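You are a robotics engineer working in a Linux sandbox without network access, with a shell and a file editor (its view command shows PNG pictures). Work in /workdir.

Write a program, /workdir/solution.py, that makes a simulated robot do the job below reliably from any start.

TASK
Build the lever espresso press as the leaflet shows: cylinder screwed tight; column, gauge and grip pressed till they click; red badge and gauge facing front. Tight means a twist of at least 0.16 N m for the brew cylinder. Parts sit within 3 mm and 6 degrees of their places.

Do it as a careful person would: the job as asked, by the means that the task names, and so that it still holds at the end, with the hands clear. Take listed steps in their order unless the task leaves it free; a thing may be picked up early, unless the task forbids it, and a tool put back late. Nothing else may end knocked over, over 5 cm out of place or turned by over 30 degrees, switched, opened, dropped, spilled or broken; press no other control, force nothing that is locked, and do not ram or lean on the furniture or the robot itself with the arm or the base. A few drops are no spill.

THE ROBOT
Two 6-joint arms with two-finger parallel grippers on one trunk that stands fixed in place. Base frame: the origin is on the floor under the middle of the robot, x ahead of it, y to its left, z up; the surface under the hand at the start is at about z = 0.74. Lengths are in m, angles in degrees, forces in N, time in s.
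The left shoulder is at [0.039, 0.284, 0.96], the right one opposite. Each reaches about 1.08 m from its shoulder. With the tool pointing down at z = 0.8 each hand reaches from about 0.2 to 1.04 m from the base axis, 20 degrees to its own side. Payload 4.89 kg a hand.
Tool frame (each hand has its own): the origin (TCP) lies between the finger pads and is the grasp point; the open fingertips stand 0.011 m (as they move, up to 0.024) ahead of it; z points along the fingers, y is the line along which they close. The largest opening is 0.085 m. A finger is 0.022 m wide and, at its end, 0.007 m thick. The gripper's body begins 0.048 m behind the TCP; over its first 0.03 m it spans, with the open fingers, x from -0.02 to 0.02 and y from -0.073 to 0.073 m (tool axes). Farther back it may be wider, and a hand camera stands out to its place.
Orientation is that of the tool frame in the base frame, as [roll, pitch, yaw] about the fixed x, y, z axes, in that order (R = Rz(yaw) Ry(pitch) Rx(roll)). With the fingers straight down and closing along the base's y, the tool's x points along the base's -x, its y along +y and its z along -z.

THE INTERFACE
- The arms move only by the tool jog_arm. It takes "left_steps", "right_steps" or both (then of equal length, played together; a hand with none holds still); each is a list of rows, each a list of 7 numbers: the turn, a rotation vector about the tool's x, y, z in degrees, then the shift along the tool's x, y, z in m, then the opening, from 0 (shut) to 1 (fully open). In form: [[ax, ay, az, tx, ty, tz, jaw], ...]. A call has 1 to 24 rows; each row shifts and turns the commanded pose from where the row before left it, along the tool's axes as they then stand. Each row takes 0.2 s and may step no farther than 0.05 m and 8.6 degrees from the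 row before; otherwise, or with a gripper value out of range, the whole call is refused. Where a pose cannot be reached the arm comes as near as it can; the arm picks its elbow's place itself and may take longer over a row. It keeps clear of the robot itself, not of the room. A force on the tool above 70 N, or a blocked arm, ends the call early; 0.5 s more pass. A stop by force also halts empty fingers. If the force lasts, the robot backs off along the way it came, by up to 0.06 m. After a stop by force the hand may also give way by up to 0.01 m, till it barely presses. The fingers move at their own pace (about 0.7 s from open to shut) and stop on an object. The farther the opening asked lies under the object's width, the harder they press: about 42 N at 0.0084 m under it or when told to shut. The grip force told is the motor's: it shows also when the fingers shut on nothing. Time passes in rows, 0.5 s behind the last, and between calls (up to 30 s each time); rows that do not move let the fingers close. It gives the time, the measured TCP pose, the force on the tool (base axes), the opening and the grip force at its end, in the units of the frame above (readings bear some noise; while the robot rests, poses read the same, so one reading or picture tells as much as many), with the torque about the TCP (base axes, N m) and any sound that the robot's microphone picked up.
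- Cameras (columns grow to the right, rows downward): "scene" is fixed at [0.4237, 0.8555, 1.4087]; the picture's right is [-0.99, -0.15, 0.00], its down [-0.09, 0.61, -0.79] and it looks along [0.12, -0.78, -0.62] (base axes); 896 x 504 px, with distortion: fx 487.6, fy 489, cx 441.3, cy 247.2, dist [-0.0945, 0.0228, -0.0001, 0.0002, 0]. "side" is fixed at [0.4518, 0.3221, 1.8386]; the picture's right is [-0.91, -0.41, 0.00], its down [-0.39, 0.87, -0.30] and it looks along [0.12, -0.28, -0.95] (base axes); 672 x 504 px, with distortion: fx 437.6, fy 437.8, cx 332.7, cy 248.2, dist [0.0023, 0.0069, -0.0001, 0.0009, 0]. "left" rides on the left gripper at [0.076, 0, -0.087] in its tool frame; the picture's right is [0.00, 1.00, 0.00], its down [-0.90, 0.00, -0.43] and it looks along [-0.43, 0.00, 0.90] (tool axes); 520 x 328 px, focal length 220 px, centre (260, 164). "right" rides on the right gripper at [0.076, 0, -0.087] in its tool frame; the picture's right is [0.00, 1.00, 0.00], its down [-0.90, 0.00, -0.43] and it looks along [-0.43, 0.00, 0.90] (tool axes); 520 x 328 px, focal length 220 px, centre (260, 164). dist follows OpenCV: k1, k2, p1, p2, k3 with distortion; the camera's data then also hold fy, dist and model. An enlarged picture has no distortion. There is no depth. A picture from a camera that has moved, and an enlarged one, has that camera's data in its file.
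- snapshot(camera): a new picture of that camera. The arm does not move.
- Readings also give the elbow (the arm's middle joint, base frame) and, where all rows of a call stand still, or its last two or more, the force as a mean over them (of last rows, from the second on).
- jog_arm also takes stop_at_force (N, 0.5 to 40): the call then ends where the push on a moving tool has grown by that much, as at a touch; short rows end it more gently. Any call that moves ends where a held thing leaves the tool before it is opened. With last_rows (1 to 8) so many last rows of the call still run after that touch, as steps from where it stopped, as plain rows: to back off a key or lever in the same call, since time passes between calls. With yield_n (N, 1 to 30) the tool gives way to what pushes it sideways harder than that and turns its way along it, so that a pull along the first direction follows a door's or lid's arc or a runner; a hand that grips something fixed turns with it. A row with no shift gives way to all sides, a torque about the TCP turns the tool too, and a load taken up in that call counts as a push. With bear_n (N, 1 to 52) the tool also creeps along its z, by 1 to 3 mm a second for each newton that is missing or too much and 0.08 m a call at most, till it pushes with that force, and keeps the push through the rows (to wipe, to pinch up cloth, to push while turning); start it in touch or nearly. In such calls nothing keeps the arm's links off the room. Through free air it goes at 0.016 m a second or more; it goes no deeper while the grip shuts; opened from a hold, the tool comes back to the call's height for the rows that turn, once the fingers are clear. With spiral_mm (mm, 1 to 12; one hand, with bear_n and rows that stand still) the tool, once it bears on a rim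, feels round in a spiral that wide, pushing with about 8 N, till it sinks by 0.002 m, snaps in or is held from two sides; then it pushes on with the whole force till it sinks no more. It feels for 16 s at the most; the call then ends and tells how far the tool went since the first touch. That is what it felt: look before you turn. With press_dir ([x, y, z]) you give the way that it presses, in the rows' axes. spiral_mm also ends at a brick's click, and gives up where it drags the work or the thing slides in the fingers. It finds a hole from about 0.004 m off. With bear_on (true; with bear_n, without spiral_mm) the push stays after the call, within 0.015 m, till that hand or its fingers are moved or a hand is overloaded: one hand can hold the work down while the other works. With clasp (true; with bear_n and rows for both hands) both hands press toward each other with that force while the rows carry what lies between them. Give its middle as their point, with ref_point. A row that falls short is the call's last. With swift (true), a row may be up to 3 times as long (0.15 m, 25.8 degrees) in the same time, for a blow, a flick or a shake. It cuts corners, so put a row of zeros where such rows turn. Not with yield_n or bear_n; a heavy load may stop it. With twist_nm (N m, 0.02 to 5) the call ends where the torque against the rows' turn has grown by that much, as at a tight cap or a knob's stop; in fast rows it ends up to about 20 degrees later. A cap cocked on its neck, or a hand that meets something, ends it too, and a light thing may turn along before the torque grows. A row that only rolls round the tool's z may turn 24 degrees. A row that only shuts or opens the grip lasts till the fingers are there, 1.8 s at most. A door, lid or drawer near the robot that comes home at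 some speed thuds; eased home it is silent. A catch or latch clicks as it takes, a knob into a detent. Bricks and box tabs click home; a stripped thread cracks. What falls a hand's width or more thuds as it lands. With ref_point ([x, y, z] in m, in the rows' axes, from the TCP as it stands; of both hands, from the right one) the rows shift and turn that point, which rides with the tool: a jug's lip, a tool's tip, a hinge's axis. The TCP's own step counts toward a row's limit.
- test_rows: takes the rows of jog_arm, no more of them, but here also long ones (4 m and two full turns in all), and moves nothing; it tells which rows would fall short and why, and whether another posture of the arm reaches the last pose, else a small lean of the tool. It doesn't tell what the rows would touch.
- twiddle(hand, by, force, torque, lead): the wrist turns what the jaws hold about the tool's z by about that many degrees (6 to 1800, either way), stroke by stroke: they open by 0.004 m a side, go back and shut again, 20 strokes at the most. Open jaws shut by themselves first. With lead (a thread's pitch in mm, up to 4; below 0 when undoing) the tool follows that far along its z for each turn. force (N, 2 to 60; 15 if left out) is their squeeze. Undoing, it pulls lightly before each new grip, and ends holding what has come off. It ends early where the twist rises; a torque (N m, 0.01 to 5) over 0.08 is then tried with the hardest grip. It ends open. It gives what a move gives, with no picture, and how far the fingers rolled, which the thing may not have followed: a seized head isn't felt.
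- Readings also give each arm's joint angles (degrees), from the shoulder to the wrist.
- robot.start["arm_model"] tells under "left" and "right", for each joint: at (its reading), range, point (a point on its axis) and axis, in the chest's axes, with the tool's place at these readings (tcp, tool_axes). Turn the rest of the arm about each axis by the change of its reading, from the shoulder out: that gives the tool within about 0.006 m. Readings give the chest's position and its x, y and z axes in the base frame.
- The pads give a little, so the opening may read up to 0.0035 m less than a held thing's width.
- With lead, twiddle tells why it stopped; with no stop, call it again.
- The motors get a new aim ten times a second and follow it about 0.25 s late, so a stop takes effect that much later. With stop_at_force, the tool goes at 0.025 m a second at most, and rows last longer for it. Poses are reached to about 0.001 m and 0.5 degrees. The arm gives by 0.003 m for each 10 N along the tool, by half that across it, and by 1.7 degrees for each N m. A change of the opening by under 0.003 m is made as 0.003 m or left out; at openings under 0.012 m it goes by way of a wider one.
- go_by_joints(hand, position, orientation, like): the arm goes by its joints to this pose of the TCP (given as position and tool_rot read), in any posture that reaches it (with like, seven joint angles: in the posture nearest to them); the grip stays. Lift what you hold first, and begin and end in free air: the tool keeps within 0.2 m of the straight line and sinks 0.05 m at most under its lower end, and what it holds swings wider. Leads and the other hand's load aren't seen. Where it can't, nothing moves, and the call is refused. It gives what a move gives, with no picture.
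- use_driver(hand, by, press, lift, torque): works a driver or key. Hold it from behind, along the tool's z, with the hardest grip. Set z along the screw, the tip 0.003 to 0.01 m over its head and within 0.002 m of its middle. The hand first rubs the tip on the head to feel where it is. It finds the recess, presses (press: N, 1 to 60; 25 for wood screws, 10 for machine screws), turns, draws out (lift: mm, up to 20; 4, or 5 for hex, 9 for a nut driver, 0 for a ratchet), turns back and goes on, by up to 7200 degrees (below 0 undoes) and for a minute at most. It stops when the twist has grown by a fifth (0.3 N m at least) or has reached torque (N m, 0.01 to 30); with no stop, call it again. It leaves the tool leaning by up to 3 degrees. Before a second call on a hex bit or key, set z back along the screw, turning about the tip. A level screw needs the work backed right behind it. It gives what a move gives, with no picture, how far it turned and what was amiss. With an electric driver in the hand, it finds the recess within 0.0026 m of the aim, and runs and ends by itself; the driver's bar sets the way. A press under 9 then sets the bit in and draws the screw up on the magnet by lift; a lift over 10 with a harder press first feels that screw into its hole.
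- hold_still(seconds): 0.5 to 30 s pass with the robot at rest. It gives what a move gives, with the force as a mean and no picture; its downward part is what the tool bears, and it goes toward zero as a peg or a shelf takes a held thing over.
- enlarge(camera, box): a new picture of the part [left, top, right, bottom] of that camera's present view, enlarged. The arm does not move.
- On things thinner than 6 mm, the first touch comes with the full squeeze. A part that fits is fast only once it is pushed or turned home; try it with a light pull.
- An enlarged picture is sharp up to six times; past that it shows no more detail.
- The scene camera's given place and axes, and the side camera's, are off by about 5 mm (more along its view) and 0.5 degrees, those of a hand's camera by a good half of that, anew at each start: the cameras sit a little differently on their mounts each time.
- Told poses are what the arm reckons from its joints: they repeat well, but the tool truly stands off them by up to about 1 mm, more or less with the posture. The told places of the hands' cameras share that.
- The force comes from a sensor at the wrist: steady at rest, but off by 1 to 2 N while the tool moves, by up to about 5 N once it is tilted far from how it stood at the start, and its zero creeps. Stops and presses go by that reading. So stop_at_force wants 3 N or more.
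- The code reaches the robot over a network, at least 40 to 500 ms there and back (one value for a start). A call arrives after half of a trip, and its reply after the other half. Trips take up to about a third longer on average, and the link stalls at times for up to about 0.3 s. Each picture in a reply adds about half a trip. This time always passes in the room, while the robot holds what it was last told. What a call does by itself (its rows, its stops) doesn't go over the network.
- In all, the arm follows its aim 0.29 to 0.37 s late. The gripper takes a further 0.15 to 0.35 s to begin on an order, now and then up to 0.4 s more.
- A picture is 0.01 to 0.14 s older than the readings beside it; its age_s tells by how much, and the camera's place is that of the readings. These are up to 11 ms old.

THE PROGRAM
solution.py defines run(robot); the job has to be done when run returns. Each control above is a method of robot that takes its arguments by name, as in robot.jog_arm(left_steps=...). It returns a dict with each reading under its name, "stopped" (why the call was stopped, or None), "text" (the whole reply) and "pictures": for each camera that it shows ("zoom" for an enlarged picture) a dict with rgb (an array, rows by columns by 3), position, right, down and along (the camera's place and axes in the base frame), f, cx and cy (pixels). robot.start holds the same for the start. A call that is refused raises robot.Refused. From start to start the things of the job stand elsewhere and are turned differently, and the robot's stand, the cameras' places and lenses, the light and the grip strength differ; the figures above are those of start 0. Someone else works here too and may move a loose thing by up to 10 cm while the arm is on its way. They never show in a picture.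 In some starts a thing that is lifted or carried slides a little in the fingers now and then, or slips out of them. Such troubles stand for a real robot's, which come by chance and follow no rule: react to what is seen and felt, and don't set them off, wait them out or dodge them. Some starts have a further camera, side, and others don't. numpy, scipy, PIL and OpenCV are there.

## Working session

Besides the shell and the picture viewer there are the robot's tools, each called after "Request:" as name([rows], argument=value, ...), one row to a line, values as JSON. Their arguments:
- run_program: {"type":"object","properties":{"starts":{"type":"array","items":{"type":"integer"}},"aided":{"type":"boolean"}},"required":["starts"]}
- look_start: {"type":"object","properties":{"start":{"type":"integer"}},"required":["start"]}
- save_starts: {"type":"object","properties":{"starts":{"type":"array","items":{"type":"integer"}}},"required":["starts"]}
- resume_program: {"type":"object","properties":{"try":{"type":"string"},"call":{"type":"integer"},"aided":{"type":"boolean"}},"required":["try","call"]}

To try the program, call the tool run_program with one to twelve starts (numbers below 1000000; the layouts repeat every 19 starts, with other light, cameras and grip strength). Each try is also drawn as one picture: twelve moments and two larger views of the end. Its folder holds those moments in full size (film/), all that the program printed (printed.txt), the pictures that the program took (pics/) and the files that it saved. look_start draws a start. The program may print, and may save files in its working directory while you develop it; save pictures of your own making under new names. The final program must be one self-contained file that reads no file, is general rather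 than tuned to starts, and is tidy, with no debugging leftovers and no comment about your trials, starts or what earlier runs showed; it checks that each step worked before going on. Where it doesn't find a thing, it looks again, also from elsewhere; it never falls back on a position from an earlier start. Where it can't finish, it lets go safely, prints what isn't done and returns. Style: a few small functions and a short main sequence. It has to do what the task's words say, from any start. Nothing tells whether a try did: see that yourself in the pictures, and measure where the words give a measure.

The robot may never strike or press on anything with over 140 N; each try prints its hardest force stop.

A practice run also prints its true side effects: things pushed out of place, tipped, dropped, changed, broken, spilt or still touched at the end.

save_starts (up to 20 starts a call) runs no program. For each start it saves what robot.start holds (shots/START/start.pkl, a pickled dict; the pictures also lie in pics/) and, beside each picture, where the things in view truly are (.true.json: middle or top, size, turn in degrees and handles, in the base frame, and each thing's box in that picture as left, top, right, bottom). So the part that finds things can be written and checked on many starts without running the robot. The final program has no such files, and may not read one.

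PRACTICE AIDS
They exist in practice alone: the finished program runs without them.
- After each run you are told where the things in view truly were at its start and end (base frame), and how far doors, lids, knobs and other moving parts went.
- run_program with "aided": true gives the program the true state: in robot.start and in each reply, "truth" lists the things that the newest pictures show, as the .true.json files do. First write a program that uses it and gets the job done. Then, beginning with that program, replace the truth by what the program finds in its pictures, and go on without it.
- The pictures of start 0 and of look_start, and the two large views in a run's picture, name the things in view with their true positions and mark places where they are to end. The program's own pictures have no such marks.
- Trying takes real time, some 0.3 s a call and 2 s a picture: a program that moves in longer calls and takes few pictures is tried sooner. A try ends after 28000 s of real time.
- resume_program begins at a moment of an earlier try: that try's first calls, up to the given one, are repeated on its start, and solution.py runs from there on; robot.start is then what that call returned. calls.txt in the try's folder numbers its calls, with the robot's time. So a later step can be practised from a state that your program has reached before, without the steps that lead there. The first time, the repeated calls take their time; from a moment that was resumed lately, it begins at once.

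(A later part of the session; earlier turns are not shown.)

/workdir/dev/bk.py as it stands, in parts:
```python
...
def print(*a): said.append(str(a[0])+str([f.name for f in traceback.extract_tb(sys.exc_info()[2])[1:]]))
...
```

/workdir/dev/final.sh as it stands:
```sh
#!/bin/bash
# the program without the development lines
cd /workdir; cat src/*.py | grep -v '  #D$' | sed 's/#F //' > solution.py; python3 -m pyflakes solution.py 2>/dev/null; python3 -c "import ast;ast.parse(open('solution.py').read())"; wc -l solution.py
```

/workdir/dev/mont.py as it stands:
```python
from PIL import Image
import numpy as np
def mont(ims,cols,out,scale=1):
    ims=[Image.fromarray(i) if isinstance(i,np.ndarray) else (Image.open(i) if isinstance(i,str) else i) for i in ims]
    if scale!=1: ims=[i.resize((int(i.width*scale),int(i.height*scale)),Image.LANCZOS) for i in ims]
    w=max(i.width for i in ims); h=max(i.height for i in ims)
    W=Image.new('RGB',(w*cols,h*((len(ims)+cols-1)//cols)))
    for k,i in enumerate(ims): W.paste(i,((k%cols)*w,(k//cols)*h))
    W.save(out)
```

Request:
run_program(starts=[69,70,71,72])

```text
start 69: the program ran to its end; ended at 1694 s after 789 calls; force stops 0; side effects: none; picture: runs/047_start69/film.png
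truly, at the start (base frame, m): press foot middle [0.595, 0.087, 0.765], turned 84.0 degrees; drip pan middle [0.427, 0.447, 0.757], turned -148.0 degrees; drip grate middle [0.361, 0.346, 0.753], turned 101.0 degrees; enamel beaker middle [0.384, 0.218, 0.774], turned -43.0 degrees; brew arm middle [0.548, 0.298, 0.766], turned -158.0 degrees; press basket middle [0.386, -0.177, 0.762], turned -29.0 degrees; shower plate middle [0.443, -0.277, 0.753], turned -101.0 degrees; heat sleeve middle [0.519, -0.108, 0.763], turned -133.0 degrees; piston middle [0.509, -0.279, 0.782], turned -179.0 degrees; lever middle [0.593, -0.227, 0.759], turned 0.0 degrees; hinge pin middle [0.647, -0.3, 0.758], turned -180.0 degrees; column middle [0.535, 0.434, 0.765], turned 138.0 degrees; brew cylinder middle [0.428, -0.359, 0.777], turned 94.0 degrees; pressure gauge middle [0.498, -0.343, 0.758], turned 154.0 degrees; lever grip middle [0.646, -0.179, 0.762], turned 0.0 degrees; frame board middle [0.473, 0.323, 0.757], turned -99.0 degrees
truly, at the end (base frame, m): press foot middle [0.542, 0.039, 0.765], turned -90.0 degrees; drip pan middle [0.524, 0.04, 0.766], turned -90.0 degrees; drip grate middle [0.525, 0.039, 0.773], turned 90.0 degrees; enamel beaker middle [0.524, 0.039, 0.803], turned -58.0 degrees; brew arm middle [0.555, 0.023, 0.869], turned -90.0 degrees; press basket middle [0.524, 0.039, 0.858], turned -25.0 degrees; shower plate middle [0.523, 0.039, 0.873], turned -97.0 degrees; heat sleeve middle [0.524, 0.039, 0.897], turned -116.0 degrees; piston middle [0.523, 0.039, 0.911], turned -146.0 degrees; lever middle [0.53, 0.04, 0.953], turned -90.0 degrees; hinge pin middle [0.599, 0.029, 0.955], turned 169.0 degrees; column middle [0.599, 0.039, 0.863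], turned -90.0 degrees; brew cylinder middle [0.524, 0.039, 0.893], turned -36.0 degrees; pressure gauge middle [0.523, -0.017, 0.892], turned -90.0 degrees; lever grip middle [0.449, 0.04, 0.951], turned -90.0 degrees; frame board middle [0.473, 0.323, 0.757], turned -99.0 degrees
Trouble: the pin does not sit right.
The press is built.

start 70: the program ran to its end; ended at 1906 s after 793 calls; force stops 0; side effects: none; picture: runs/047_start70/film.png
truly, at the start (base frame, m): press foot middle [0.602, -0.01, 0.765], turned 78.0 degrees; drip pan middle [0.487, 0.411, 0.757], turned 104.0 degrees; drip grate middle [0.517, 0.258, 0.753], turned -45.0 degrees; enamel beaker middle [0.629, 0.348, 0.774], turned 22.0 degrees; brew arm middle [0.689, 0.177, 0.766], turned 5.0 degrees; press basket middle [0.609, -0.163, 0.764], turned 105.0 degrees; shower plate middle [0.512, -0.209, 0.753], turned 79.0 degrees; heat sleeve middle [0.604, -0.263, 0.764], turned -175.0 degrees; piston middle [0.637, -0.449, 0.754], turned 163.0 degrees; lever middle [0.673, -0.232, 0.759], turned -4.0 degrees; hinge pin middle [0.72, -0.31, 0.758], turned 176.0 degrees; column middle [0.682, 0.423, 0.766], turned 97.0 degrees; brew cylinder middle [0.507, -0.297, 0.777], turned 33.0 degrees; pressure gauge middle [0.763, -0.368, 0.753], turned -162.0 degrees; lever grip middle [0.73, -0.189, 0.762], turned -4.0 degrees; lever board middle [0.614, -0.243, 0.749], turned -94.0 degrees
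truly, at the end (base frame, m): press foot middle [0.535, 0.032, 0.765], turned -90.0 degrees; drip pan middle [0.518, 0.031, 0.766], turned 90.0 degrees; drip grate middle [0.517, 0.031, 0.773], turned -90.0 degrees; enamel beaker middle [0.517, 0.032, 0.803], turned -16.0 degrees; brew arm middle [0.549, 0.016, 0.869], turned -90.0 degrees; press basket middle [0.518, 0.032, 0.859], turned 113.0 degrees; shower plate middle [0.518, 0.032, 0.874], turned 84.0 degrees; heat sleeve middle [0.517, 0.031, 0.897], turned -148.0 degrees; piston middle [0.517, 0.032, 0.911], turned 159.0 degrees; lever middle [0.524, 0.032, 0.953], turned -90.0 degrees; hinge pin middle [0.593, 0.022, 0.955], turned 170.0 degrees; column middle [0.593, 0.032, 0.863], turned -90.0 degrees; brew cylinder middle [0.517, 0.032, 0.893], turned -101.0 degrees; pressure gauge middle [0.517, -0.024, 0.892], turned -90.0 degrees; lever grip middle [0.443, 0.031, 0.951], turned -90.0 degrees; lever board middle [0.614, -0.243, 0.749], turned -94.0 degrees
The press is built.

start 71: the program ran to its end; ended at 1486 s after 768 calls; force stops 0; side effects: none; picture: runs/047_start71/film.png
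truly, at the start (base frame, m): press foot middle [0.577, 0.017, 0.765], turned 106.0 degrees; drip pan middle [0.503, 0.446, 0.757], turned -120.0 degrees; drip grate middle [0.472, 0.335, 0.753], turned -90.0 degrees; enamel beaker middle [0.49, 0.233, 0.774], turned 116.0 degrees; brew arm middle [0.616, 0.284, 0.766], turned -90.0 degrees; press basket middle [0.42, -0.124, 0.76], turned -94.0 degrees; shower plate middle [0.422, -0.2, 0.753], turned 81.0 degrees; heat sleeve middle [0.551, -0.189, 0.764], turned -93.0 degrees; piston middle [0.568, -0.299, 0.782], turned -131.0 degrees; lever middle [0.615, -0.265, 0.759], turned -3.0 degrees; hinge pin middle [0.663, -0.342, 0.758], turned 177.0 degrees; column middle [0.689, 0.383, 0.766], turned -175.0 degrees; brew cylinder middle [0.427, -0.349, 0.777], turned -32.0 degrees; pressure gauge middle [0.511, -0.36, 0.758], turned -171.0 degrees; lever grip middle [0.67, -0.221, 0.762], turned -3.0 degrees; lever board middle [0.556, -0.278, 0.749], turned -93.0 degrees
truly, at the end (base frame, m): press foot middle [0.547, 0.029, 0.765], turned -90.0 degrees; drip pan middle [0.529, 0.029, 0.766], turned -90.0 degrees; drip grate middle [0.529, 0.029, 0.773], turned -90.0 degrees; enamel beaker middle [0.529, 0.029, 0.803], turned 98.0 degrees; brew arm middle [0.56, 0.012, 0.869], turned -90.0 degrees; press basket middle [0.529, 0.028, 0.859], turned -88.0 degrees; shower plate middle [0.53, 0.028, 0.874], turned 106.0 degrees; heat sleeve middle [0.528, 0.028, 0.897], turned -79.0 degrees; piston middle [0.528, 0.029, 0.911], turned -104.0 degrees; lever middle [0.535, 0.028, 0.953], turned -90.0 degrees; hinge pin middle [0.604, 0.018, 0.955], turned 171.0 degrees; column middle [0.604, 0.028, 0.863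], turned -90.0 degrees; brew cylinder middle [0.529, 0.028, 0.893], turned -168.0 degrees; pressure gauge middle [0.529, -0.028, 0.892], turned -90.0 degrees; lever grip middle [0.454, 0.028, 0.951], turned -90.0 degrees; lever board middle [0.556, -0.278, 0.749], turned -93.0 degrees
The press is built.

start 72: the program ran to its end; ended at 1581 s after 805 calls; force stops 0; side effects: none; picture: runs/047_start72/film.png
truly, at the start (base frame, m): press foot middle [0.586, 0.027, 0.765], turned -87.0 degrees; drip pan middle [0.438, 0.44, 0.757], turned -8.0 degrees; drip grate middle [0.522, 0.408, 0.753], turned -19.0 degrees; enamel beaker middle [0.414, 0.286, 0.774], turned 165.0 degrees; brew arm middle [0.569, 0.196, 0.767], turned 117.0 degrees; press basket middle [0.65, -0.366, 0.76], turned 52.0 degrees; shower plate middle [0.468, -0.224, 0.753], turned -87.0 degrees; heat sleeve middle [0.554, -0.137, 0.764], turned -87.0 degrees; piston middle [0.552, -0.207, 0.782], turned -1.0 degrees; lever middle [0.625, -0.205, 0.759], turned 3.0 degrees; hinge pin middle [0.681, -0.277, 0.758], turned -177.0 degrees; column middle [0.677, 0.366, 0.765], turned 103.0 degrees; brew cylinder middle [0.484, -0.353, 0.777], turned -75.0 degrees; pressure gauge middle [0.581, -0.283, 0.758], turned 46.0 degrees; lever grip middle [0.676, -0.156, 0.762], turned 3.0 degrees; frame board middle [0.538, 0.32, 0.757], turned -92.0 degrees
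truly, at the end (base frame, m): press foot middle [0.545, 0.033, 0.765], turned -90.0 degrees; drip pan middle [0.528, 0.033, 0.766], turned -90.0 degrees; drip grate middle [0.527, 0.033, 0.773], turned -90.0 degrees; enamel beaker middle [0.528, 0.033, 0.803], turned 144.0 degrees; brew arm middle [0.558, 0.017, 0.869], turned -90.0 degrees; press basket middle [0.527, 0.033, 0.858], turned 143.0 degrees; shower plate middle [0.526, 0.032, 0.873], turned -60.0 degrees; heat sleeve middle [0.527, 0.032, 0.897], turned -98.0 degrees; piston middle [0.526, 0.033, 0.911], turned 26.0 degrees; lever middle [0.533, 0.033, 0.953], turned -90.0 degrees; hinge pin middle [0.602, 0.023, 0.955], turned 170.0 degrees; column middle [0.602, 0.033, 0.863], turned -90.0 degrees; brew cylinder middle [0.527, 0.033, 0.893], turned 156.0 degrees; pressure gauge middle [0.527, -0.023, 0.892], turned -90.0 degrees; lever grip middle [0.452, 0.033, 0.951], turned -90.0 degrees; frame board middle [0.538, 0.32, 0.757], turned -92.0 degrees
Trouble: the beaker is not where it was.
The press is built.
```

```bash
cd /workdir; cmp solution.py bak/final_046.py
```

```text
(no output)
```

Request:
run_program(starts=[73,74,75,76])

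```text
start 73: the program ran to its end; ended at 1587 s after 812 calls; force stops 0; side effects: none; picture: runs/048_start73/film.png
truly, at the start (base frame, m): press foot middle [0.575, 0.025, 0.765], turned -86.0 degrees; drip pan middle [0.405, 0.354, 0.757], turned 63.0 degrees; drip grate middle [0.512, 0.231, 0.753], turned 78.0 degrees; enamel beaker middle [0.404, 0.199, 0.774], turned 124.0 degrees; brew arm middle [0.66, 0.197, 0.766], turned 30.0 degrees; press basket middle [0.426, -0.162, 0.764], turned -90.0 degrees; shower plate middle [0.374, -0.246, 0.75], turned 116.0 degrees; heat sleeve middle [0.508, -0.125, 0.764], turned 117.0 degrees; piston middle [0.528, -0.263, 0.782], turned -9.0 degrees; lever middle [0.584, -0.236, 0.759], turned 0.0 degrees; hinge pin middle [0.636, -0.311, 0.758], turned 180.0 degrees; column middle [0.644, 0.393, 0.766], turned -13.0 degrees; brew cylinder middle [0.435, -0.353, 0.777], turned -91.0 degrees; pressure gauge middle [0.525, -0.37, 0.758], turned 93.0 degrees; lever grip middle [0.637, -0.19, 0.762], turned 0.0 degrees; press leaflet middle [0.826, -0.259, 0.873], turned -98.0 degrees
truly, at the end (base frame, m): press foot middle [0.541, 0.025, 0.765], turned -90.0 degrees; drip pan middle [0.524, 0.025, 0.766], turned 89.0 degrees; drip grate middle [0.525, 0.025, 0.773], turned 90.0 degrees; enamel beaker middle [0.524, 0.025, 0.803], turned 101.0 degrees; brew arm middle [0.555, 0.008, 0.869], turned -90.0 degrees; press basket middle [0.524, 0.024, 0.858], turned -73.0 degrees; shower plate middle [0.524, 0.024, 0.873], turned -130.0 degrees; heat sleeve middle [0.523, 0.025, 0.897], turned 123.0 degrees; piston middle [0.523, 0.025, 0.911], turned 21.0 degrees; lever middle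 [0.53, 0.025, 0.953], turned -90.0 degrees; hinge pin middle [0.599, 0.015, 0.955], turned 170.0 degrees; column middle [0.599, 0.024, 0.863], turned -90.0 degrees; brew cylinder middle [0.523, 0.025, 0.893], turned 140.0 degrees; pressure gauge middle [0.523, -0.031, 0.892], turned -90.0 degrees; lever grip middle [0.449, 0.026, 0.951], turned -90.0 degrees; lever board middle [0.526, -0.252, 0.749], turned -90.0 degrees
The press is built.

start 74: the program ran to its end; ended at 1788 s after 831 calls; force stops 0; side effects: none; picture: runs/048_start74/film.png
truly, at the start (base frame, m): press foot middle [0.716, 0.042, 0.765], turned 95.0 degrees; drip pan middle [0.485, 0.383, 0.757], turned -125.0 degrees; drip grate middle [0.56, 0.241, 0.753], turned 4.0 degrees; enamel beaker middle [0.496, 0.116, 0.765], turned -157.0 degrees; brew arm middle [0.715, 0.238, 0.766], turned 32.0 degrees; press basket middle [0.523, -0.208, 0.764], turned -92.0 degrees; shower plate middle [0.536, -0.285, 0.753], turned -24.0 degrees; heat sleeve middle [0.607, -0.175, 0.764], turned -62.0 degrees; piston middle [0.608, -0.301, 0.782], turned -92.0 degrees; lever middle [0.679, -0.287, 0.759], turned -2.0 degrees; hinge pin middle [0.729, -0.363, 0.758], turned 178.0 degrees; column middle [0.76, 0.399, 0.762], turned -174.0 degrees; brew cylinder middle [0.521, -0.383, 0.777], turned -92.0 degrees; pressure gauge middle [0.656, -0.422, 0.758], turned 174.0 degrees; lever grip middle [0.733, -0.242, 0.762], turned -2.0 degrees; frame board middle [0.596, 0.284, 0.757], turned -95.0 degrees
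truly, at the end (base frame, m): press foot middle [0.55, -0.007, 0.765], turned -90.0 degrees; drip pan middle [0.532, -0.007, 0.766], turned -90.0 degrees; drip grate middle [0.531, -0.008, 0.773], turned 90.0 degrees; enamel beaker middle [0.533, -0.006, 0.803], turned -32.0 degrees; brew arm middle [0.564, -0.023, 0.869], turned -90.0 degrees; press basket middle [0.533, -0.006, 0.858], turned -72.0 degrees; shower plate middle [0.532, -0.006, 0.873], turned -5.0 degrees; heat sleeve middle [0.532, -0.007, 0.897], turned -50.0 degrees; piston middle [0.532, -0.007, 0.911], turned -52.0 degrees; lever middle [0.539, -0.007, 0.953], turned -90.0 degrees; hinge pin middle [0.608, -0.017, 0.955], turned 170.0 degrees; column middle [0.608, -0.007, 0.863], turned -90.0 degrees; brew cylinder middle [0.532, -0.007, 0.893], turned 141.0 degrees; pressure gauge middle [0.532, -0.063, 0.892], turned -90.0 degrees; lever grip middle [0.458, -0.007, 0.951], turned -90.0 degrees; lever board middle [0.621, -0.301, 0.749], turned -92.0 degrees
Trouble: the arm slipped out of the fingers.
Trouble: the basket slipped out of the fingers.
Trouble: the plate slipped out of the fingers.
The press is built.

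start 75: the program ran to its end; ended at 1670 s after 807 calls; force stops 0; side effects: none; picture: runs/048_start75/film.png
truly, at the start (base frame, m): press foot middle [0.762, 0.018, 0.765], turned -91.0 degrees; drip pan middle [0.855, 0.357, 0.755], turned 1.0 degrees; drip grate middle [0.624, 0.379, 0.753], turned -81.0 degrees; enamel beaker middle [0.519, 0.211, 0.765], turned 93.0 degrees; brew arm middle [0.749, 0.221, 0.766], turned -17.0 degrees; press basket middle [0.635, -0.119, 0.764], turned -95.0 degrees; shower plate middle [0.602, -0.205, 0.753], turned 19.0 degrees; heat sleeve middle [0.724, -0.13, 0.764], turned -95.0 degrees; piston middle [0.692, -0.267, 0.782], turned 167.0 degrees; lever middle [0.785, -0.208, 0.759], turned -5.0 degrees; hinge pin middle [0.831, -0.287, 0.758], turned 175.0 degrees; column middle [0.811, 0.442, 0.762], turned 88.0 degrees; brew cylinder middle [0.559, -0.348, 0.772], turned -156.0 degrees; pressure gauge middle [0.7, -0.332, 0.758], turned -105.0 degrees; lever grip middle [0.842, -0.166, 0.762], turned -5.0 degrees; lever board middle [0.726, -0.218, 0.749], turned -95.0 degrees
truly, at the end (base frame, m): press foot middle [0.617, 0.037, 0.765], turned -90.0 degrees; drip pan middle [0.6, 0.037, 0.766], turned -90.0 degrees; drip grate middle [0.6, 0.037, 0.773], turned -90.0 degrees; enamel beaker middle [0.6, 0.038, 0.803], turned 80.0 degrees; brew arm middle [0.63, 0.021, 0.869], turned -90.0 degrees; press basket middle [0.599, 0.037, 0.858], turned -79.0 degrees; shower plate middle [0.599, 0.037, 0.873], turned 39.0 degrees; heat sleeve middle [0.598, 0.037, 0.897], turned -78.0 degrees; piston middle [0.598, 0.038, 0.911], turned -164.0 degrees; lever middle [0.605, 0.038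, 0.953], turned -90.0 degrees; hinge pin middle [0.674, 0.028, 0.955], turned 171.0 degrees; column middle [0.674, 0.037, 0.863], turned -90.0 degrees; brew cylinder middle [0.599, 0.037, 0.893], turned 84.0 degrees; pressure gauge middle [0.599, -0.019, 0.892], turned -89.0 degrees; lever grip middle [0.524, 0.038, 0.951], turned -89.0 degrees
The press is built.

start 76: the program ran to its end; ended at 1774 s after 846 calls; force stops 0; side effects: none; picture: runs/048_start76/film.png
truly, at the start (base frame, m): press foot middle [0.715, 0.055, 0.765], turned -104.0 degrees; drip pan middle [0.656, 0.421, 0.757], turned 158.0 degrees; drip grate middle [0.533, 0.433, 0.75], turned 114.0 degrees; enamel beaker middle [0.465, 0.251, 0.765], turned 85.0 degrees; brew arm middle [0.801, 0.232, 0.766], turned 23.0 degrees; press basket middle [0.507, -0.113, 0.762], turned -32.0 degrees; shower plate middle [0.688, -0.353, 0.753], turned 128.0 degrees; heat sleeve middle [0.625, -0.1, 0.762], turned -7.0 degrees; piston middle [0.668, -0.261, 0.782], turned 152.0 degrees; lever middle [0.713, -0.224, 0.759], turned 0.0 degrees; hinge pin middle [0.766, -0.298, 0.758], turned -180.0 degrees; column middle [0.661, 0.284, 0.766], turned -153.0 degrees; brew cylinder middle [0.567, -0.219, 0.777], turned 158.0 degrees; pressure gauge middle [0.805, -0.369, 0.754], turned -142.0 degrees; lever grip middle [0.766, -0.177, 0.762], turned 0.0 degrees; lever board middle [0.655, -0.24, 0.749], turned -90.0 degrees
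truly, at the end (base frame, m): press foot middle [0.572, 0.036, 0.765], turned -91.0 degrees; drip pan middle [0.555, 0.037, 0.766], turned 89.0 degrees; drip grate middle [0.555, 0.037, 0.773], turned 89.0 degrees; enamel beaker middle [0.555, 0.036, 0.803], turned 138.0 degrees; brew arm middle [0.585, 0.02, 0.869], turned -92.0 degrees; press basket middle [0.554, 0.037, 0.858], turned -28.0 degrees; shower plate middle [0.554, 0.037, 0.873], turned 173.0 degrees; heat sleeve middle [0.554, 0.038, 0.897], turned -60.0 degrees; piston middle [0.554, 0.037, 0.911], turned -178.0 degrees; lever middle [0.56, 0.037, 0.953], turned -91.0 degrees; hinge pin middle [0.629, 0.026, 0.955], turned 8.0 degrees; column middle [0.629, 0.035, 0.863], turned -92.0 degrees; brew cylinder middle [0.554, 0.038, 0.893], turned 3.0 degrees; pressure gauge middle [0.552, -0.018, 0.892], turned -91.0 degrees; lever grip middle [0.479, 0.039, 0.951], turned -91.0 degrees; lever board middle [0.655, -0.24, 0.749], turned -90.0 degrees
Trouble: the grate slipped out of the fingers.
Trouble: the column did not go in.
The press is built.
```

```bash
cd /workdir; cmp solution.py bak/final_046.py; sed -n 1,33p solution.py; grep -n "#" solution.py | cut -c1-170; grep -n "open(\|pickle\|imwrite\|sleep" solution.py; tail -22 solution.py
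```

```text
"""Builds the lever espresso press, part by part in the leaflet's order.

The hand cameras find each part by fitting its shape to their pictures. A planner picks the hand and the hold, and
passes the part to the other hand where it has to be turned over. Each part is lined up by sight, slid in by feel,
pressed or screwed home, and looked at once more. After any trouble the step begins anew from what is seen then.
"""
from collections import Counter, namedtuple
from contextlib import suppress
from functools import cached_property, lru_cache
from itertools import product, takewhile

import cv2
import numpy as np
from scipy.ndimage import grey_dilation
from scipy.spatial import KDTree
from scipy.spatial.transform import Rotation

MM = 0.001
X, Y, Z = np.eye(3)
inv, norm = np.linalg.inv, np.linalg.norm


class Trouble(Exception):
    """A step did not work out."""


class NotFound(Trouble):
    """A part did not show, in spite of a search of the whole table."""


MISHAPS = Trouble, ValueError, IndexError  # the last two come of a picture that leaves nothing to fit


31:MISHAPS = Trouble, ValueError, IndexError  # the last two come of a picture that leaves nothing to fit
44:# ---------------------------------------------------------------- geometry
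191:# ---------------------------------------------------------------- the things (mm; x right, y back, z up as built)
232:# What is only kept clear of: the table with the walls and shelf round it, and the leaning sheet.
239:BOARDS = ('frame board', 'lever board')  # from left to right
242:# Which of its axes may point up while a thing lies loose, in the order in which the things are sought.
247:# The dial and the badge: what tells the front of these two parts from their back.
251:LETTERING = np.linspace((-22, -77, 18), (22, -77, 18), 12) * MM  # on the foot
252:# Mean and spread of log(red / green), log(blue / green) and log brightness, against the table's.
279:# ---------------------------------------------------------------- the arms
285:CARRY = 0.025  # m a row, with a load
361:        self.built, self.fast = [], False  # the parts that are built in; whether the next has clicked or come tight
362:        self.tried = Counter()  # how often each hold has been used
373:        self.mount, self.table_colour = np.eye(4), None  # how its camera truly sits, and how that shows the table
374:        self.held, self.grasp, self.girth = None, None, None  # a part, its pose in the tool's frame, its width (mm)
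375:        self.setbacks = 0  # with this grasp
523:# ---------------------------------------------------------------- fitting shapes to pictures
567:UPS = (X, X + Y, X - Y, Y, -Y)  # ways in which the bottom of a picture may point
590:    # The slide of the whole outline that meets the most edges tells each point where to look.
716:# ---------------------------------------------------------------- searching the table
1073:# ---------------------------------------------------------------- how each part is held and where it goes
1075:# The part that it sits on, its pose there and the way that it goes in (its own axes).
1076:# Then, in mm before its place: where it meets the rim, where it counts as slid in and where the fingers let go.
1077:# Last, how far before the rim it is lined up.
1096:# A point between the pads (mm), the closing axis, the width there, how far the fingertips reach past the point,
1097:# the turns of the fingers about the closing axis away from the part's -z (degrees), and a cost.
1124:# Holds for a part that has come to lie wrong side up or hard by something; mostly the other hand then takes over.
1151:SPREAD = 10  # mm by which the fingers open wider than a part
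1178:    if name == 'beaker':  # the grate has play in the pan: halfway between the middles of the two
1264:        self.least = -1.5 if seated and hand.held else 0.3  # mm of room; a measured grasp gets the benefit of the doubt
1319:# One hand's share in moving a part: its hold, and the tool's poses where it takes the part and where it leaves it.
1407:# ---------------------------------------------------------------- looking round
1446:        with suppress(*MISHAPS):  # it is sought again when its turn comes
1526:    if name == 'grip':  # the lever has play in its fork
1535:# ---------------------------------------------------------------- handling
1654:# ---------------------------------------------------------------- putting parts in
1660:    if name == 'beaker' and near_seat(where, name):  # it is only to be shifted, maybe with the brew arm right above it
1703:            if name == 'pin' and 12 < left < 21:  # it is through the fork's cheek, so the lever lies amiss
1708:        # A spiral would drag the press about if the part were already in, so it is only for one that has not given way.
1818:    if name in ('pan', 'column'):  # their sockets tell their poses better than the pictures do
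1831:    if name == 'lever':  # against the back of the fork, where the holes meet
1863:# ---------------------------------------------------------------- the job
            if hand.held and not put_aside(hands, hand.held):
                hand.slide(pose(Z * (TABLE - hand.tool[2, 3])) @ hand.tool, step=0.01, stop_at_force=8)
                let_go(hand)
    for hand in hands:
        with suppress(Trouble):
            hand.park()


def run(robot):
    where = Scene()
    hands = Hand(robot, 'left', where), Hand(robot, 'right', where)
    hands[0].other, hands[1].other = hands[::-1]
    try:
        explore(hands)
        for name in ORDER:
            build_up_to(hands, name)
        review_beaker(hands)
        build_up_to(hands, ORDER[-1])
        print('The press is built.')
    except (*MISHAPS, robot.Refused) as trouble:
        print(f'Stopped: {trouble}. Not done: {", ".join(loose_parts(where)) or "the last look at the beaker"}.')
    clear_off(hands)
```

Request:
run_program(starts=[77,78,79,80])

```text
start 77: the program ran to its end; ended at 1514 s after 794 calls; force stops 0; side effects: none; picture: runs/049_start77/film.png
truly, at the start (base frame, m): press foot middle [0.774, 0.033, 0.765], turned 42.0 degrees; drip pan middle [0.616, 0.45, 0.757], turned 6.0 degrees; drip grate middle [0.597, 0.318, 0.753], turned -90.0 degrees; enamel beaker middle [0.56, 0.217, 0.774], turned 75.0 degrees; brew arm middle [0.735, 0.244, 0.766], turned -61.0 degrees; press basket middle [0.607, -0.157, 0.764], turned 61.0 degrees; shower plate middle [0.614, -0.247, 0.753], turned -89.0 degrees; heat sleeve middle [0.703, -0.163, 0.764], turned -89.0 degrees; piston middle [0.69, -0.243, 0.782], turned 96.0 degrees; lever middle [0.772, -0.234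, 0.759], turned 1.0 degrees; hinge pin middle [0.826, -0.308, 0.758], turned -179.0 degrees; column middle [0.835, 0.394, 0.763], turned -31.0 degrees; brew cylinder middle [0.638, -0.344, 0.777], turned -53.0 degrees; pressure gauge middle [0.796, -0.361, 0.758], turned 8.0 degrees; lever grip middle [0.824, -0.186, 0.762], turned 1.0 degrees; frame board middle [0.682, 0.318, 0.757], turned -90.0 degrees
truly, at the end (base frame, m): press foot middle [0.613, 0.033, 0.765], turned -90.0 degrees; drip pan middle [0.595, 0.033, 0.766], turned -90.0 degrees; drip grate middle [0.594, 0.032, 0.773], turned -90.0 degrees; enamel beaker middle [0.594, 0.032, 0.803], turned 60.0 degrees; brew arm middle [0.626, 0.017, 0.869], turned -90.0 degrees; press basket middle [0.595, 0.033, 0.858], turned 85.0 degrees; shower plate middle [0.595, 0.033, 0.873], turned -49.0 degrees; heat sleeve middle [0.594, 0.033, 0.897], turned -77.0 degrees; piston middle [0.594, 0.033, 0.911], turned 123.0 degrees; lever middle [0.601, 0.033, 0.953], turned -90.0 degrees; hinge pin middle [0.67, 0.023, 0.955], turned 11.0 degrees; column middle [0.67, 0.033, 0.863], turned -90.0 degrees; brew cylinder middle [0.595, 0.033, 0.893], turned 172.0 degrees; pressure gauge middle [0.595, -0.023, 0.892], turned -90.0 degrees; lever grip middle [0.52, 0.033, 0.951], turned -90.0 degrees
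The press is built.

start 78: the program ran to its end; ended at 2130 s after 878 calls; force stops 0; side effects: none; picture: runs/049_start78/film.png
truly, at the start (base frame, m): press foot middle [0.705, 0.034, 0.765], turned -107.0 degrees; drip pan middle [0.585, 0.444, 0.756], turned 158.0 degrees; drip grate middle [0.769, 0.423, 0.749], turned -95.0 degrees; enamel beaker middle [0.591, 0.133, 0.765], turned -19.0 degrees; brew arm middle [0.82, 0.258, 0.766], turned 68.0 degrees; press basket middle [0.813, -0.357, 0.764], turned -115.0 degrees; shower plate middle [0.646, -0.202, 0.753], turned -70.0 degrees; heat sleeve middle [0.655, -0.123, 0.764], turned 170.0 degrees; piston middle [0.735, -0.056, 0.763], turned -177.0 degrees; lever middle [0.789, -0.216, 0.759], turned 4.0 degrees; hinge pin middle [0.846, -0.287, 0.758], turned -176.0 degrees; column middle [0.651, 0.384, 0.766], turned -39.0 degrees; brew cylinder middle [0.61, -0.381, 0.773], turned -87.0 degrees; pressure gauge middle [0.704, -0.357, 0.758], turned 42.0 degrees; lever grip middle [0.839, -0.166, 0.762], turned 3.0 degrees; frame board middle [0.693, 0.3, 0.757], turned -95.0 degrees
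truly, at the end (base frame, m): press foot middle [0.617, 0.002, 0.765], turned -90.0 degrees; drip pan middle [0.6, 0.002, 0.766], turned 90.0 degrees; drip grate middle [0.599, 0.001, 0.773], turned -90.0 degrees; enamel beaker middle [0.599, 0.002, 0.803], turned 62.0 degrees; brew arm middle [0.63, -0.014, 0.869], turned -90.0 degrees; press basket middle [0.599, 0.002, 0.858], turned -75.0 degrees; shower plate middle [0.599, 0.002, 0.873], turned -49.0 degrees; heat sleeve middle [0.598, 0.002, 0.897], turned -174.0 degrees; piston middle [0.598, 0.003, 0.911], turned -42.0 degrees; lever middle [0.605, 0.002, 0.953], turned -90.0 degrees; hinge pin middle [0.674, -0.009, 0.955], turned 170.0 degrees; column middle [0.674, 0.002, 0.863], turned -90.0 degrees; brew cylinder middle [0.599, 0.002, 0.893], turned -151.0 degrees; pressure gauge middle [0.598, -0.054, 0.892], turned -90.0 degrees; lever grip middle [0.524, 0.002, 0.951], turned -90.0 degrees
Trouble: the pan does not sit right.
Trouble: the pan does not sit right.
The press is built.

start 79: the program ran to its end; ended at 1485 s after 806 calls; force stops 0; side effects: none; picture: runs/049_start79/film.png
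truly, at the start (base frame, m): press foot middle [0.511, 0.034, 0.765], turned -81.0 degrees; drip pan middle [0.456, 0.411, 0.757], turned 173.0 degrees; drip grate middle [0.521, 0.275, 0.753], turned -137.0 degrees; enamel beaker middle [0.484, 0.181, 0.774], turned -107.0 degrees; brew arm middle [0.673, 0.216, 0.766], turned -130.0 degrees; press basket middle [0.473, -0.124, 0.764], turned -93.0 degrees; shower plate middle [0.638, -0.38, 0.752], turned 125.0 degrees; heat sleeve middle [0.574, -0.146, 0.764], turned -98.0 degrees; piston middle [0.565, -0.248, 0.782], turned -88.0 degrees; lever middle [0.634, -0.229, 0.759], turned 2.0 degrees; hinge pin middle [0.69, -0.301, 0.758], turned -177.0 degrees; column middle [0.671, 0.33, 0.766], turned 85.0 degrees; brew cylinder middle [0.478, -0.291, 0.777], turned -98.0 degrees; pressure gauge middle [0.552, -0.307, 0.76], turned -138.0 degrees; lever grip middle [0.685, -0.18, 0.762], turned 2.0 degrees; lever board middle [0.577, -0.248, 0.749], turned -88.0 degrees
truly, at the end (base frame, m): press foot middle [0.544, 0.028, 0.765], turned -90.0 degrees; drip pan middle [0.527, 0.029, 0.766], turned 90.0 degrees; drip grate middle [0.527, 0.029, 0.773], turned -90.0 degrees; enamel beaker middle [0.527, 0.029, 0.803], turned -122.0 degrees; brew arm middle [0.558, 0.012, 0.869], turned -90.0 degrees; press basket middle [0.527, 0.029, 0.858], turned -85.0 degrees; shower plate middle [0.526, 0.029, 0.873], turned 147.0 degrees; heat sleeve middle [0.526, 0.028, 0.897], turned -81.0 degrees; piston middle [0.526, 0.028, 0.911], turned -59.0 degrees; lever middle [0.533, 0.028, 0.953], turned -90.0 degrees; hinge pin middle [0.602, 0.018, 0.955], turned 170.0 degrees; column middle [0.602, 0.028, 0.863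], turned -90.0 degrees; brew cylinder middle [0.526, 0.028, 0.893], turned 118.0 degrees; pressure gauge middle [0.526, -0.028, 0.892], turned -90.0 degrees; lever grip middle [0.452, 0.029, 0.951], turned -90.0 degrees; lever board middle [0.577, -0.248, 0.749], turned -88.0 degrees
The press is built.

start 80: the program ran to its end; ended at 1841 s after 938 calls; force stops 0; side effects: none; picture: runs/049_start80/film.png
truly, at the start (base frame, m): press foot middle [0.657, 0.007, 0.765], turned -114.0 degrees; drip pan middle [0.509, 0.359, 0.757], turned 49.0 degrees; drip grate middle [0.638, 0.294, 0.753], turned 141.0 degrees; enamel beaker middle [0.54, 0.201, 0.774], turned -141.0 degrees; brew arm middle [0.797, 0.221, 0.766], turned -39.0 degrees; press basket middle [0.514, -0.175, 0.764], turned 16.0 degrees; shower plate middle [0.552, -0.241, 0.753], turned -89.0 degrees; heat sleeve middle [0.643, -0.175, 0.764], turned 172.0 degrees; piston middle [0.64, -0.244, 0.782], turned -89.0 degrees; lever middle [0.71, -0.226, 0.759], turned 1.0 degrees; hinge pin middle [0.764, -0.299, 0.758], turned -179.0 degrees; column middle [0.738, 0.362, 0.766], turned 151.0 degrees; brew cylinder middle [0.597, -0.33, 0.777], turned 131.0 degrees; pressure gauge middle [0.805, -0.357, 0.756], turned 66.0 degrees; lever grip middle [0.761, -0.178, 0.762], turned 1.0 degrees; frame board middle [0.646, 0.314, 0.757], turned -82.0 degrees
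truly, at the end (base frame, m): press foot middle [0.572, 0.031, 0.765], turned -82.0 degrees; drip pan middle [0.555, 0.028, 0.766], turned 98.0 degrees; drip grate middle [0.556, 0.02, 0.773], turned 96.0 degrees; enamel beaker middle [0.556, 0.029, 0.803], turned -47.0 degrees; brew arm middle [0.588, 0.017, 0.869], turned -81.0 degrees; press basket middle [0.554, 0.028, 0.858], turned 57.0 degrees; shower plate middle [0.554, 0.028, 0.873], turned -44.0 degrees; heat sleeve middle [0.554, 0.028, 0.897], turned 163.0 degrees; piston middle [0.554, 0.028, 0.911], turned -54.0 degrees; lever middle [0.561, 0.029, 0.953], turned -82.0 degrees; hinge pin middle [0.63, 0.03, 0.955], turned 19.0 degrees; column middle [0.629, 0.039, 0.863], turned -81.0 degrees; brew cylinder middle [0.554, 0.028, 0.893], turned -1.0 degrees; pressure gauge middle [0.563, -0.027, 0.892], turned -81.0 degrees; lever grip middle [0.48, 0.017, 0.951], turned -81.0 degrees; frame board middle [0.646, 0.314, 0.757], turned -82.0 degrees
Trouble: the fingers did not get to the foot.
Trouble: the cylinder does not sit right.
The press is built.
```

View /workdir/runs/049_start80/film.png

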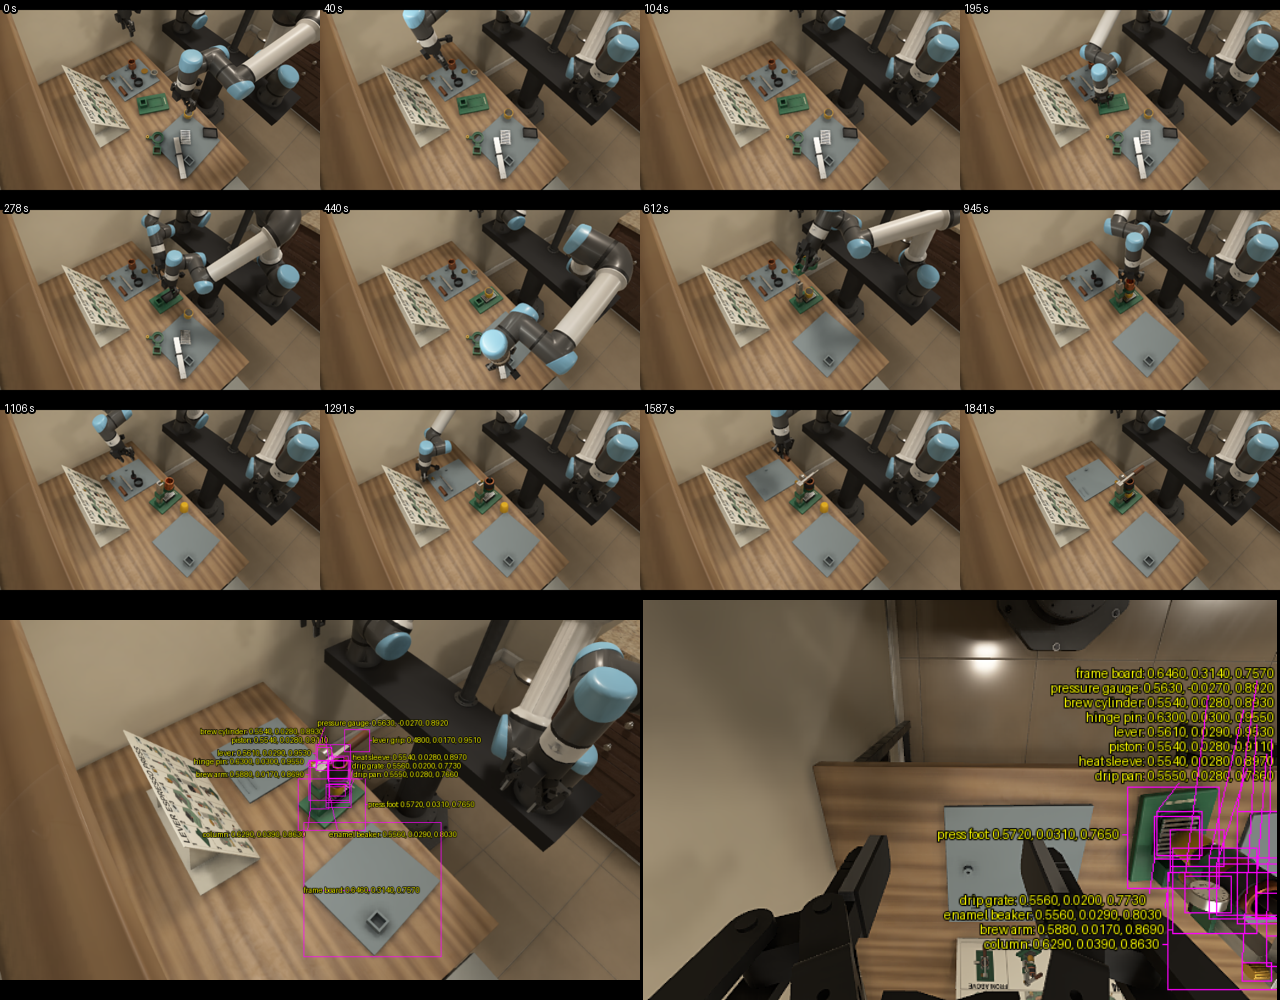

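```bash
cd /workdir; cat dev/pm.py; ls runs/049_start80/pics | wc -l; ls runs/049_start80/pics | head -20; head -5 runs/049_start80/calls.txt; ls runs/049_start80
```

```text
# pm.py run first last [cols scale]: montage of a try's own pictures by their numbers
import sys,glob; sys.path.insert(0,'dev')
from mont import mont
num=lambda f:int(f.split('/')[-1].split('_')[0])
fs=[f for f in sorted(glob.glob(f'runs/{sys.argv[1]}/pics/*_zoom.png'),key=num) if int(sys.argv[2])<=num(f)<=int(sys.argv[3])]
mont(fs,int(sys.argv[4]) if len(sys.argv)>4 else 6,'/tmp/m.png',float(sys.argv[5]) if len(sys.argv)>5 else 0.45); print([num(f) for f in fs])
388
000_left.json
000_left.png
000_right.json
000_right.png
000_scene.json
000_scene.png
000_side.json
000_side.png
005_zoom.json
005_zoom.png
007_zoom.json
007_zoom.png
009_zoom.json
009_zoom.png
012_zoom.json
012_zoom.png
014_zoom.json
014_zoom.png
016_zoom.json
016_zoom.png
1 1.9 s jog_arm
2 4.8 s jog_arm
3 6.6 s jog_arm
4 6.7 s enlarge
5 9.1 s jog_arm
calls.txt
film
film.png
pics
printed.txt
solution.py
```

```bash
cd /workdir && awk '$2>870 && $2<1110' runs/049_start80/calls.txt | awk '{printf "%s %s %s(%.1f) | ", $1,$2,$4,$2-p; p=$2} END{print ""}'; ls runs/049_start80/pics/*_zoom.png | sed 's/.*\///;s/_.*//' | sort -n | tr '\n' ' '; ls runs/049_start80/film
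```

```text
436 870.9 jog_arm(870.9) | 437 872.3 jog_arm(1.4) | 438 873.6 jog_arm(1.3) | 439 873.7 enlarge(0.1) | 440 873.9 enlarge(0.2) | 441 875.7 jog_arm(1.8) | 442 877.0 jog_arm(1.3) | 443 879.7 jog_arm(2.7) | 444 881.6 jog_arm(1.9) | 445 882.9 jog_arm(1.3) | 446 884.3 jog_arm(1.4) | 447 889.8 jog_arm(5.5) | 448 890.8 jog_arm(1.0) | 449 891.7 jog_arm(0.9) | 450 893.0 jog_arm(1.3) | 451 894.0 jog_arm(1.0) | 452 895.5 jog_arm(1.5) | 453 896.8 jog_arm(1.3) | 454 898.1 jog_arm(1.3) | 455 899.5 jog_arm(1.4) | 456 900.8 jog_arm(1.3) | 457 903.0 jog_arm(2.2) | 458 908.1 jog_arm(5.1) | 459 909.4 jog_arm(1.3) | 460 912.9 jog_arm(3.5) | 461 914.3 jog_arm(1.4) | 462 916.2 jog_arm(1.9) | 463 921.0 jog_arm(4.8) | 464 922.3 jog_arm(1.3) | 465 925.9 jog_arm(3.6) | 466 927.2 jog_arm(1.3) | 467 928.5 jog_arm(1.3) | 468 929.9 jog_arm(1.4) | 469 931.2 jog_arm(1.3) | 470 933.4 jog_arm(2.2) | 471 937.7 jog_arm(4.3) | 472 939.6 jog_arm(1.9) | 473 943.2 jog_arm(3.6) | 474 944.5 jog_arm(1.3) | 475 945.8 jog_arm(1.3) | 476 947.2 jog_arm(1.4) | 477 949.1 jog_arm(1.9) | 478 953.5 jog_arm(4.4) | 479 955.2 jog_arm(1.7) | 480 958.8 jog_arm(3.6) | 481 960.1 jog_arm(1.3) | 482 961.4 jog_arm(1.3) | 483 963.6 jog_arm(2.2) | 484 967.9 jog_arm(4.3) | 485 969.9 jog_arm(2.0) | 486 973.7 jog_arm(3.8) | 487 975.0 jog_arm(1.3) | 488 976.4 jog_arm(1.4) | 489 977.7 jog_arm(1.3) | 490 979.0 jog_arm(1.3) | 491 981.2 jog_arm(2.2) | 492 985.5 jog_arm(4.3) | 493 987.7 jog_arm(2.2) | 494 991.2 jog_arm(3.5) | 495 992.6 jog_arm(1.4) | 496 993.9 jog_arm(1.3) | 497 995.2 jog_arm(1.3) | 498 996.6 jog_arm(1.4) | 499 998.7 jog_arm(2.1) | 500 1003.1 jog_arm(4.4) | 501 1005.3 jog_arm(2.2) | 502 1008.8 jog_arm(3.5) | 503 1010.1 jog_arm(1.3) | 504 1011.5 jog_arm(1.4) | 505 1012.8 jog_arm(1.3) | 506 1014.1 jog_arm(1.3) | 507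 1016.3 jog_arm(2.2) | 508 1020.6 jog_arm(4.3) | 509 1022.9 jog_arm(2.3) | 510 1026.4 jog_arm(3.5) | 511 1027.7 jog_arm(1.3) | 512 1029.0 jog_arm(1.3) | 513 1030.4 jog_arm(1.4) | 514 1031.7 jog_arm(1.3) | 515 1033.7 jog_arm(2.0) | 516 1037.7 jog_arm(4.0) | 517 1039.3 jog_arm(1.6) | 518 1041.8 jog_arm(2.5) | 519 1043.1 jog_arm(1.3) | 520 1044.5 jog_arm(1.4) | 521 1045.8 jog_arm(1.3) | 522 1047.1 jog_arm(1.3) | 523 1049.1 jog_arm(2.0) | 524 1052.0 jog_arm(2.9) | 525 1053.4 jog_arm(1.4) | 526 1054.7 jog_arm(1.3) | 527 1054.8 enlarge(0.1) | 528 1059.7 jog_arm(4.9) | 529 1061.2 jog_arm(1.5) | 530 1061.3 enlarge(0.1) | 531 1063.1 jog_arm(1.8) | 532 1066.1 jog_arm(3.0) | 533 1071.8 jog_arm(5.7) | 534 1071.9 enlarge(0.1) | 535 1075.4 jog_arm(3.5) | 536 1075.5 enlarge(0.1) | 537 1080.3 jog_arm(4.8) | 538 1080.4 enlarge(0.1) | 539 1083.8 jog_arm(3.4) | 540 1083.8 enlarge(0.0) | 541 1087.0 enlarge(3.2) | 542 1090.7 jog_arm(3.7) | 543 1090.8 enlarge(0.1) | 544 1097.0 jog_arm(6.2) | 545 1098.3 jog_arm(1.3) | 546 1101.8 jog_arm(3.5) | 547 1101.9 enlarge(0.1) | 548 1105.9 jog_arm(4.0) | 549 1106.0 enlarge(0.1) | 
005 007 009 012 014 016 019 021 025 027 030 032 034 037 039 041 047 050 052 055 059 061 064 068 073 075 081 093 095 100 113 115 118 120 123 136 137 143 145 154 158 161 163 167 181 182 189 190 200 202 205 207 211 226 227 233 234 243 246 250 252 257 273 274 289 290 297 298 320 323 328 331 334 348 349 355 356 367 369 373 375 378 391 392 398 399 411 413 417 419 422 434 435 441 442 452 454 457 459 462 478 479 485 486 577 580 584 586 588 590 591 593 597 600 603 617 618 624 625 637 639 644 646 649 663 664 671 672 684 686 692 694 697 713 714 726 727 734 735 747 749 754 756 759 774 775 781 782 794 796 800 802 804 807 815 816 823 824 834 839 844 846 848 851 865 866 872 873 897 901 905 909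 912 917 920 922 924 926 930 934 936 938 940 944 960 961 979 980 989 991 00_0s.png
01_40s.png
02_104s.png
03_195s.png
04_278s.png
05_440s.png
06_612s.png
07_945s.png
08_1106s.png
09_1291s.png
10_1587s.png
11_1841s.png
```

```bash
cd /workdir && python3 dev/pm.py 049_start80 478 593 4 0.7
```

```text
[478, 479, 485, 486, 577, 580, 584, 586, 588, 590, 591, 593]
```

View /tmp/m.png

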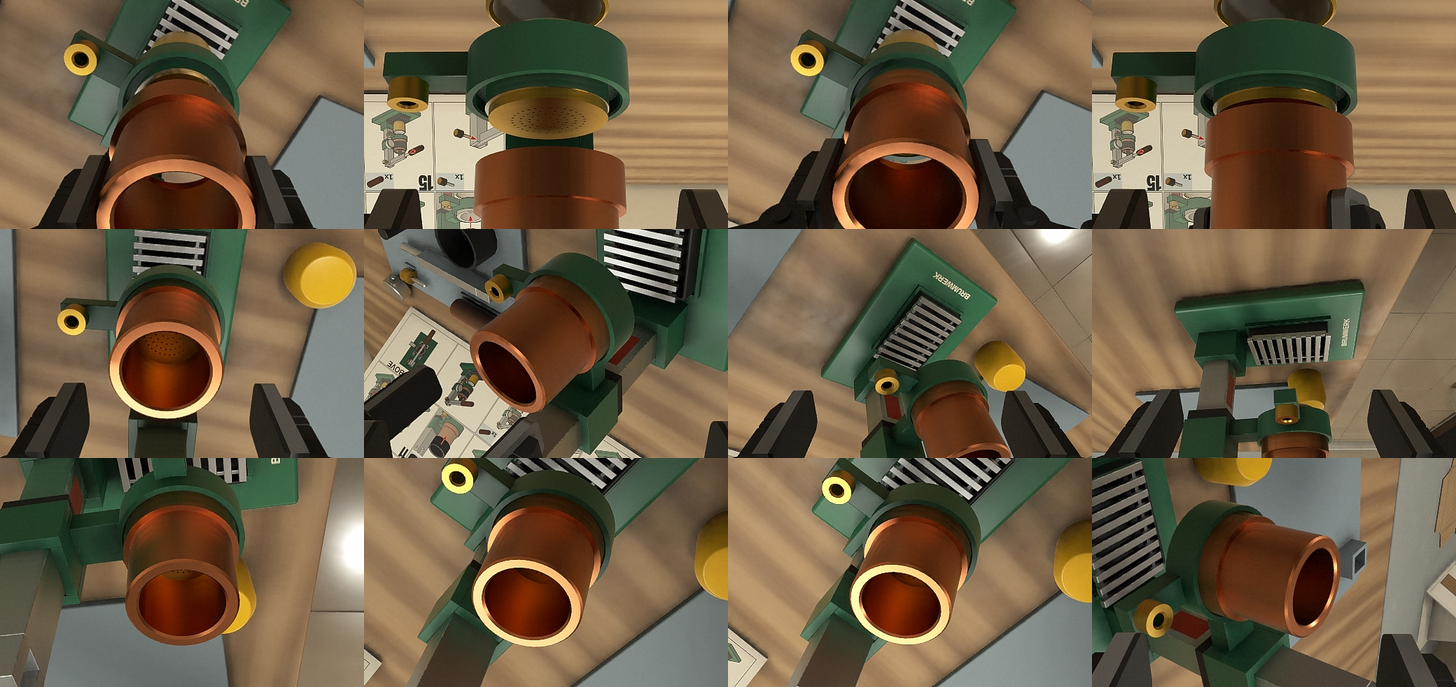

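```bash
cd /workdir && cat > dev/peek.py <<'E'
def run(robot):
    print(robot.start['text'])
    r=robot.snapshot(camera='scene')
    for t in r['truth']:
        if t['name'] in ('press foot','drip pan','drip grate','enamel beaker','brew cylinder','column'): print(t['name'],t['centre'],t['yaw'],t.get('tilt'))
E
cp dev/peek.py solution.py
```

```text
(no output)
```

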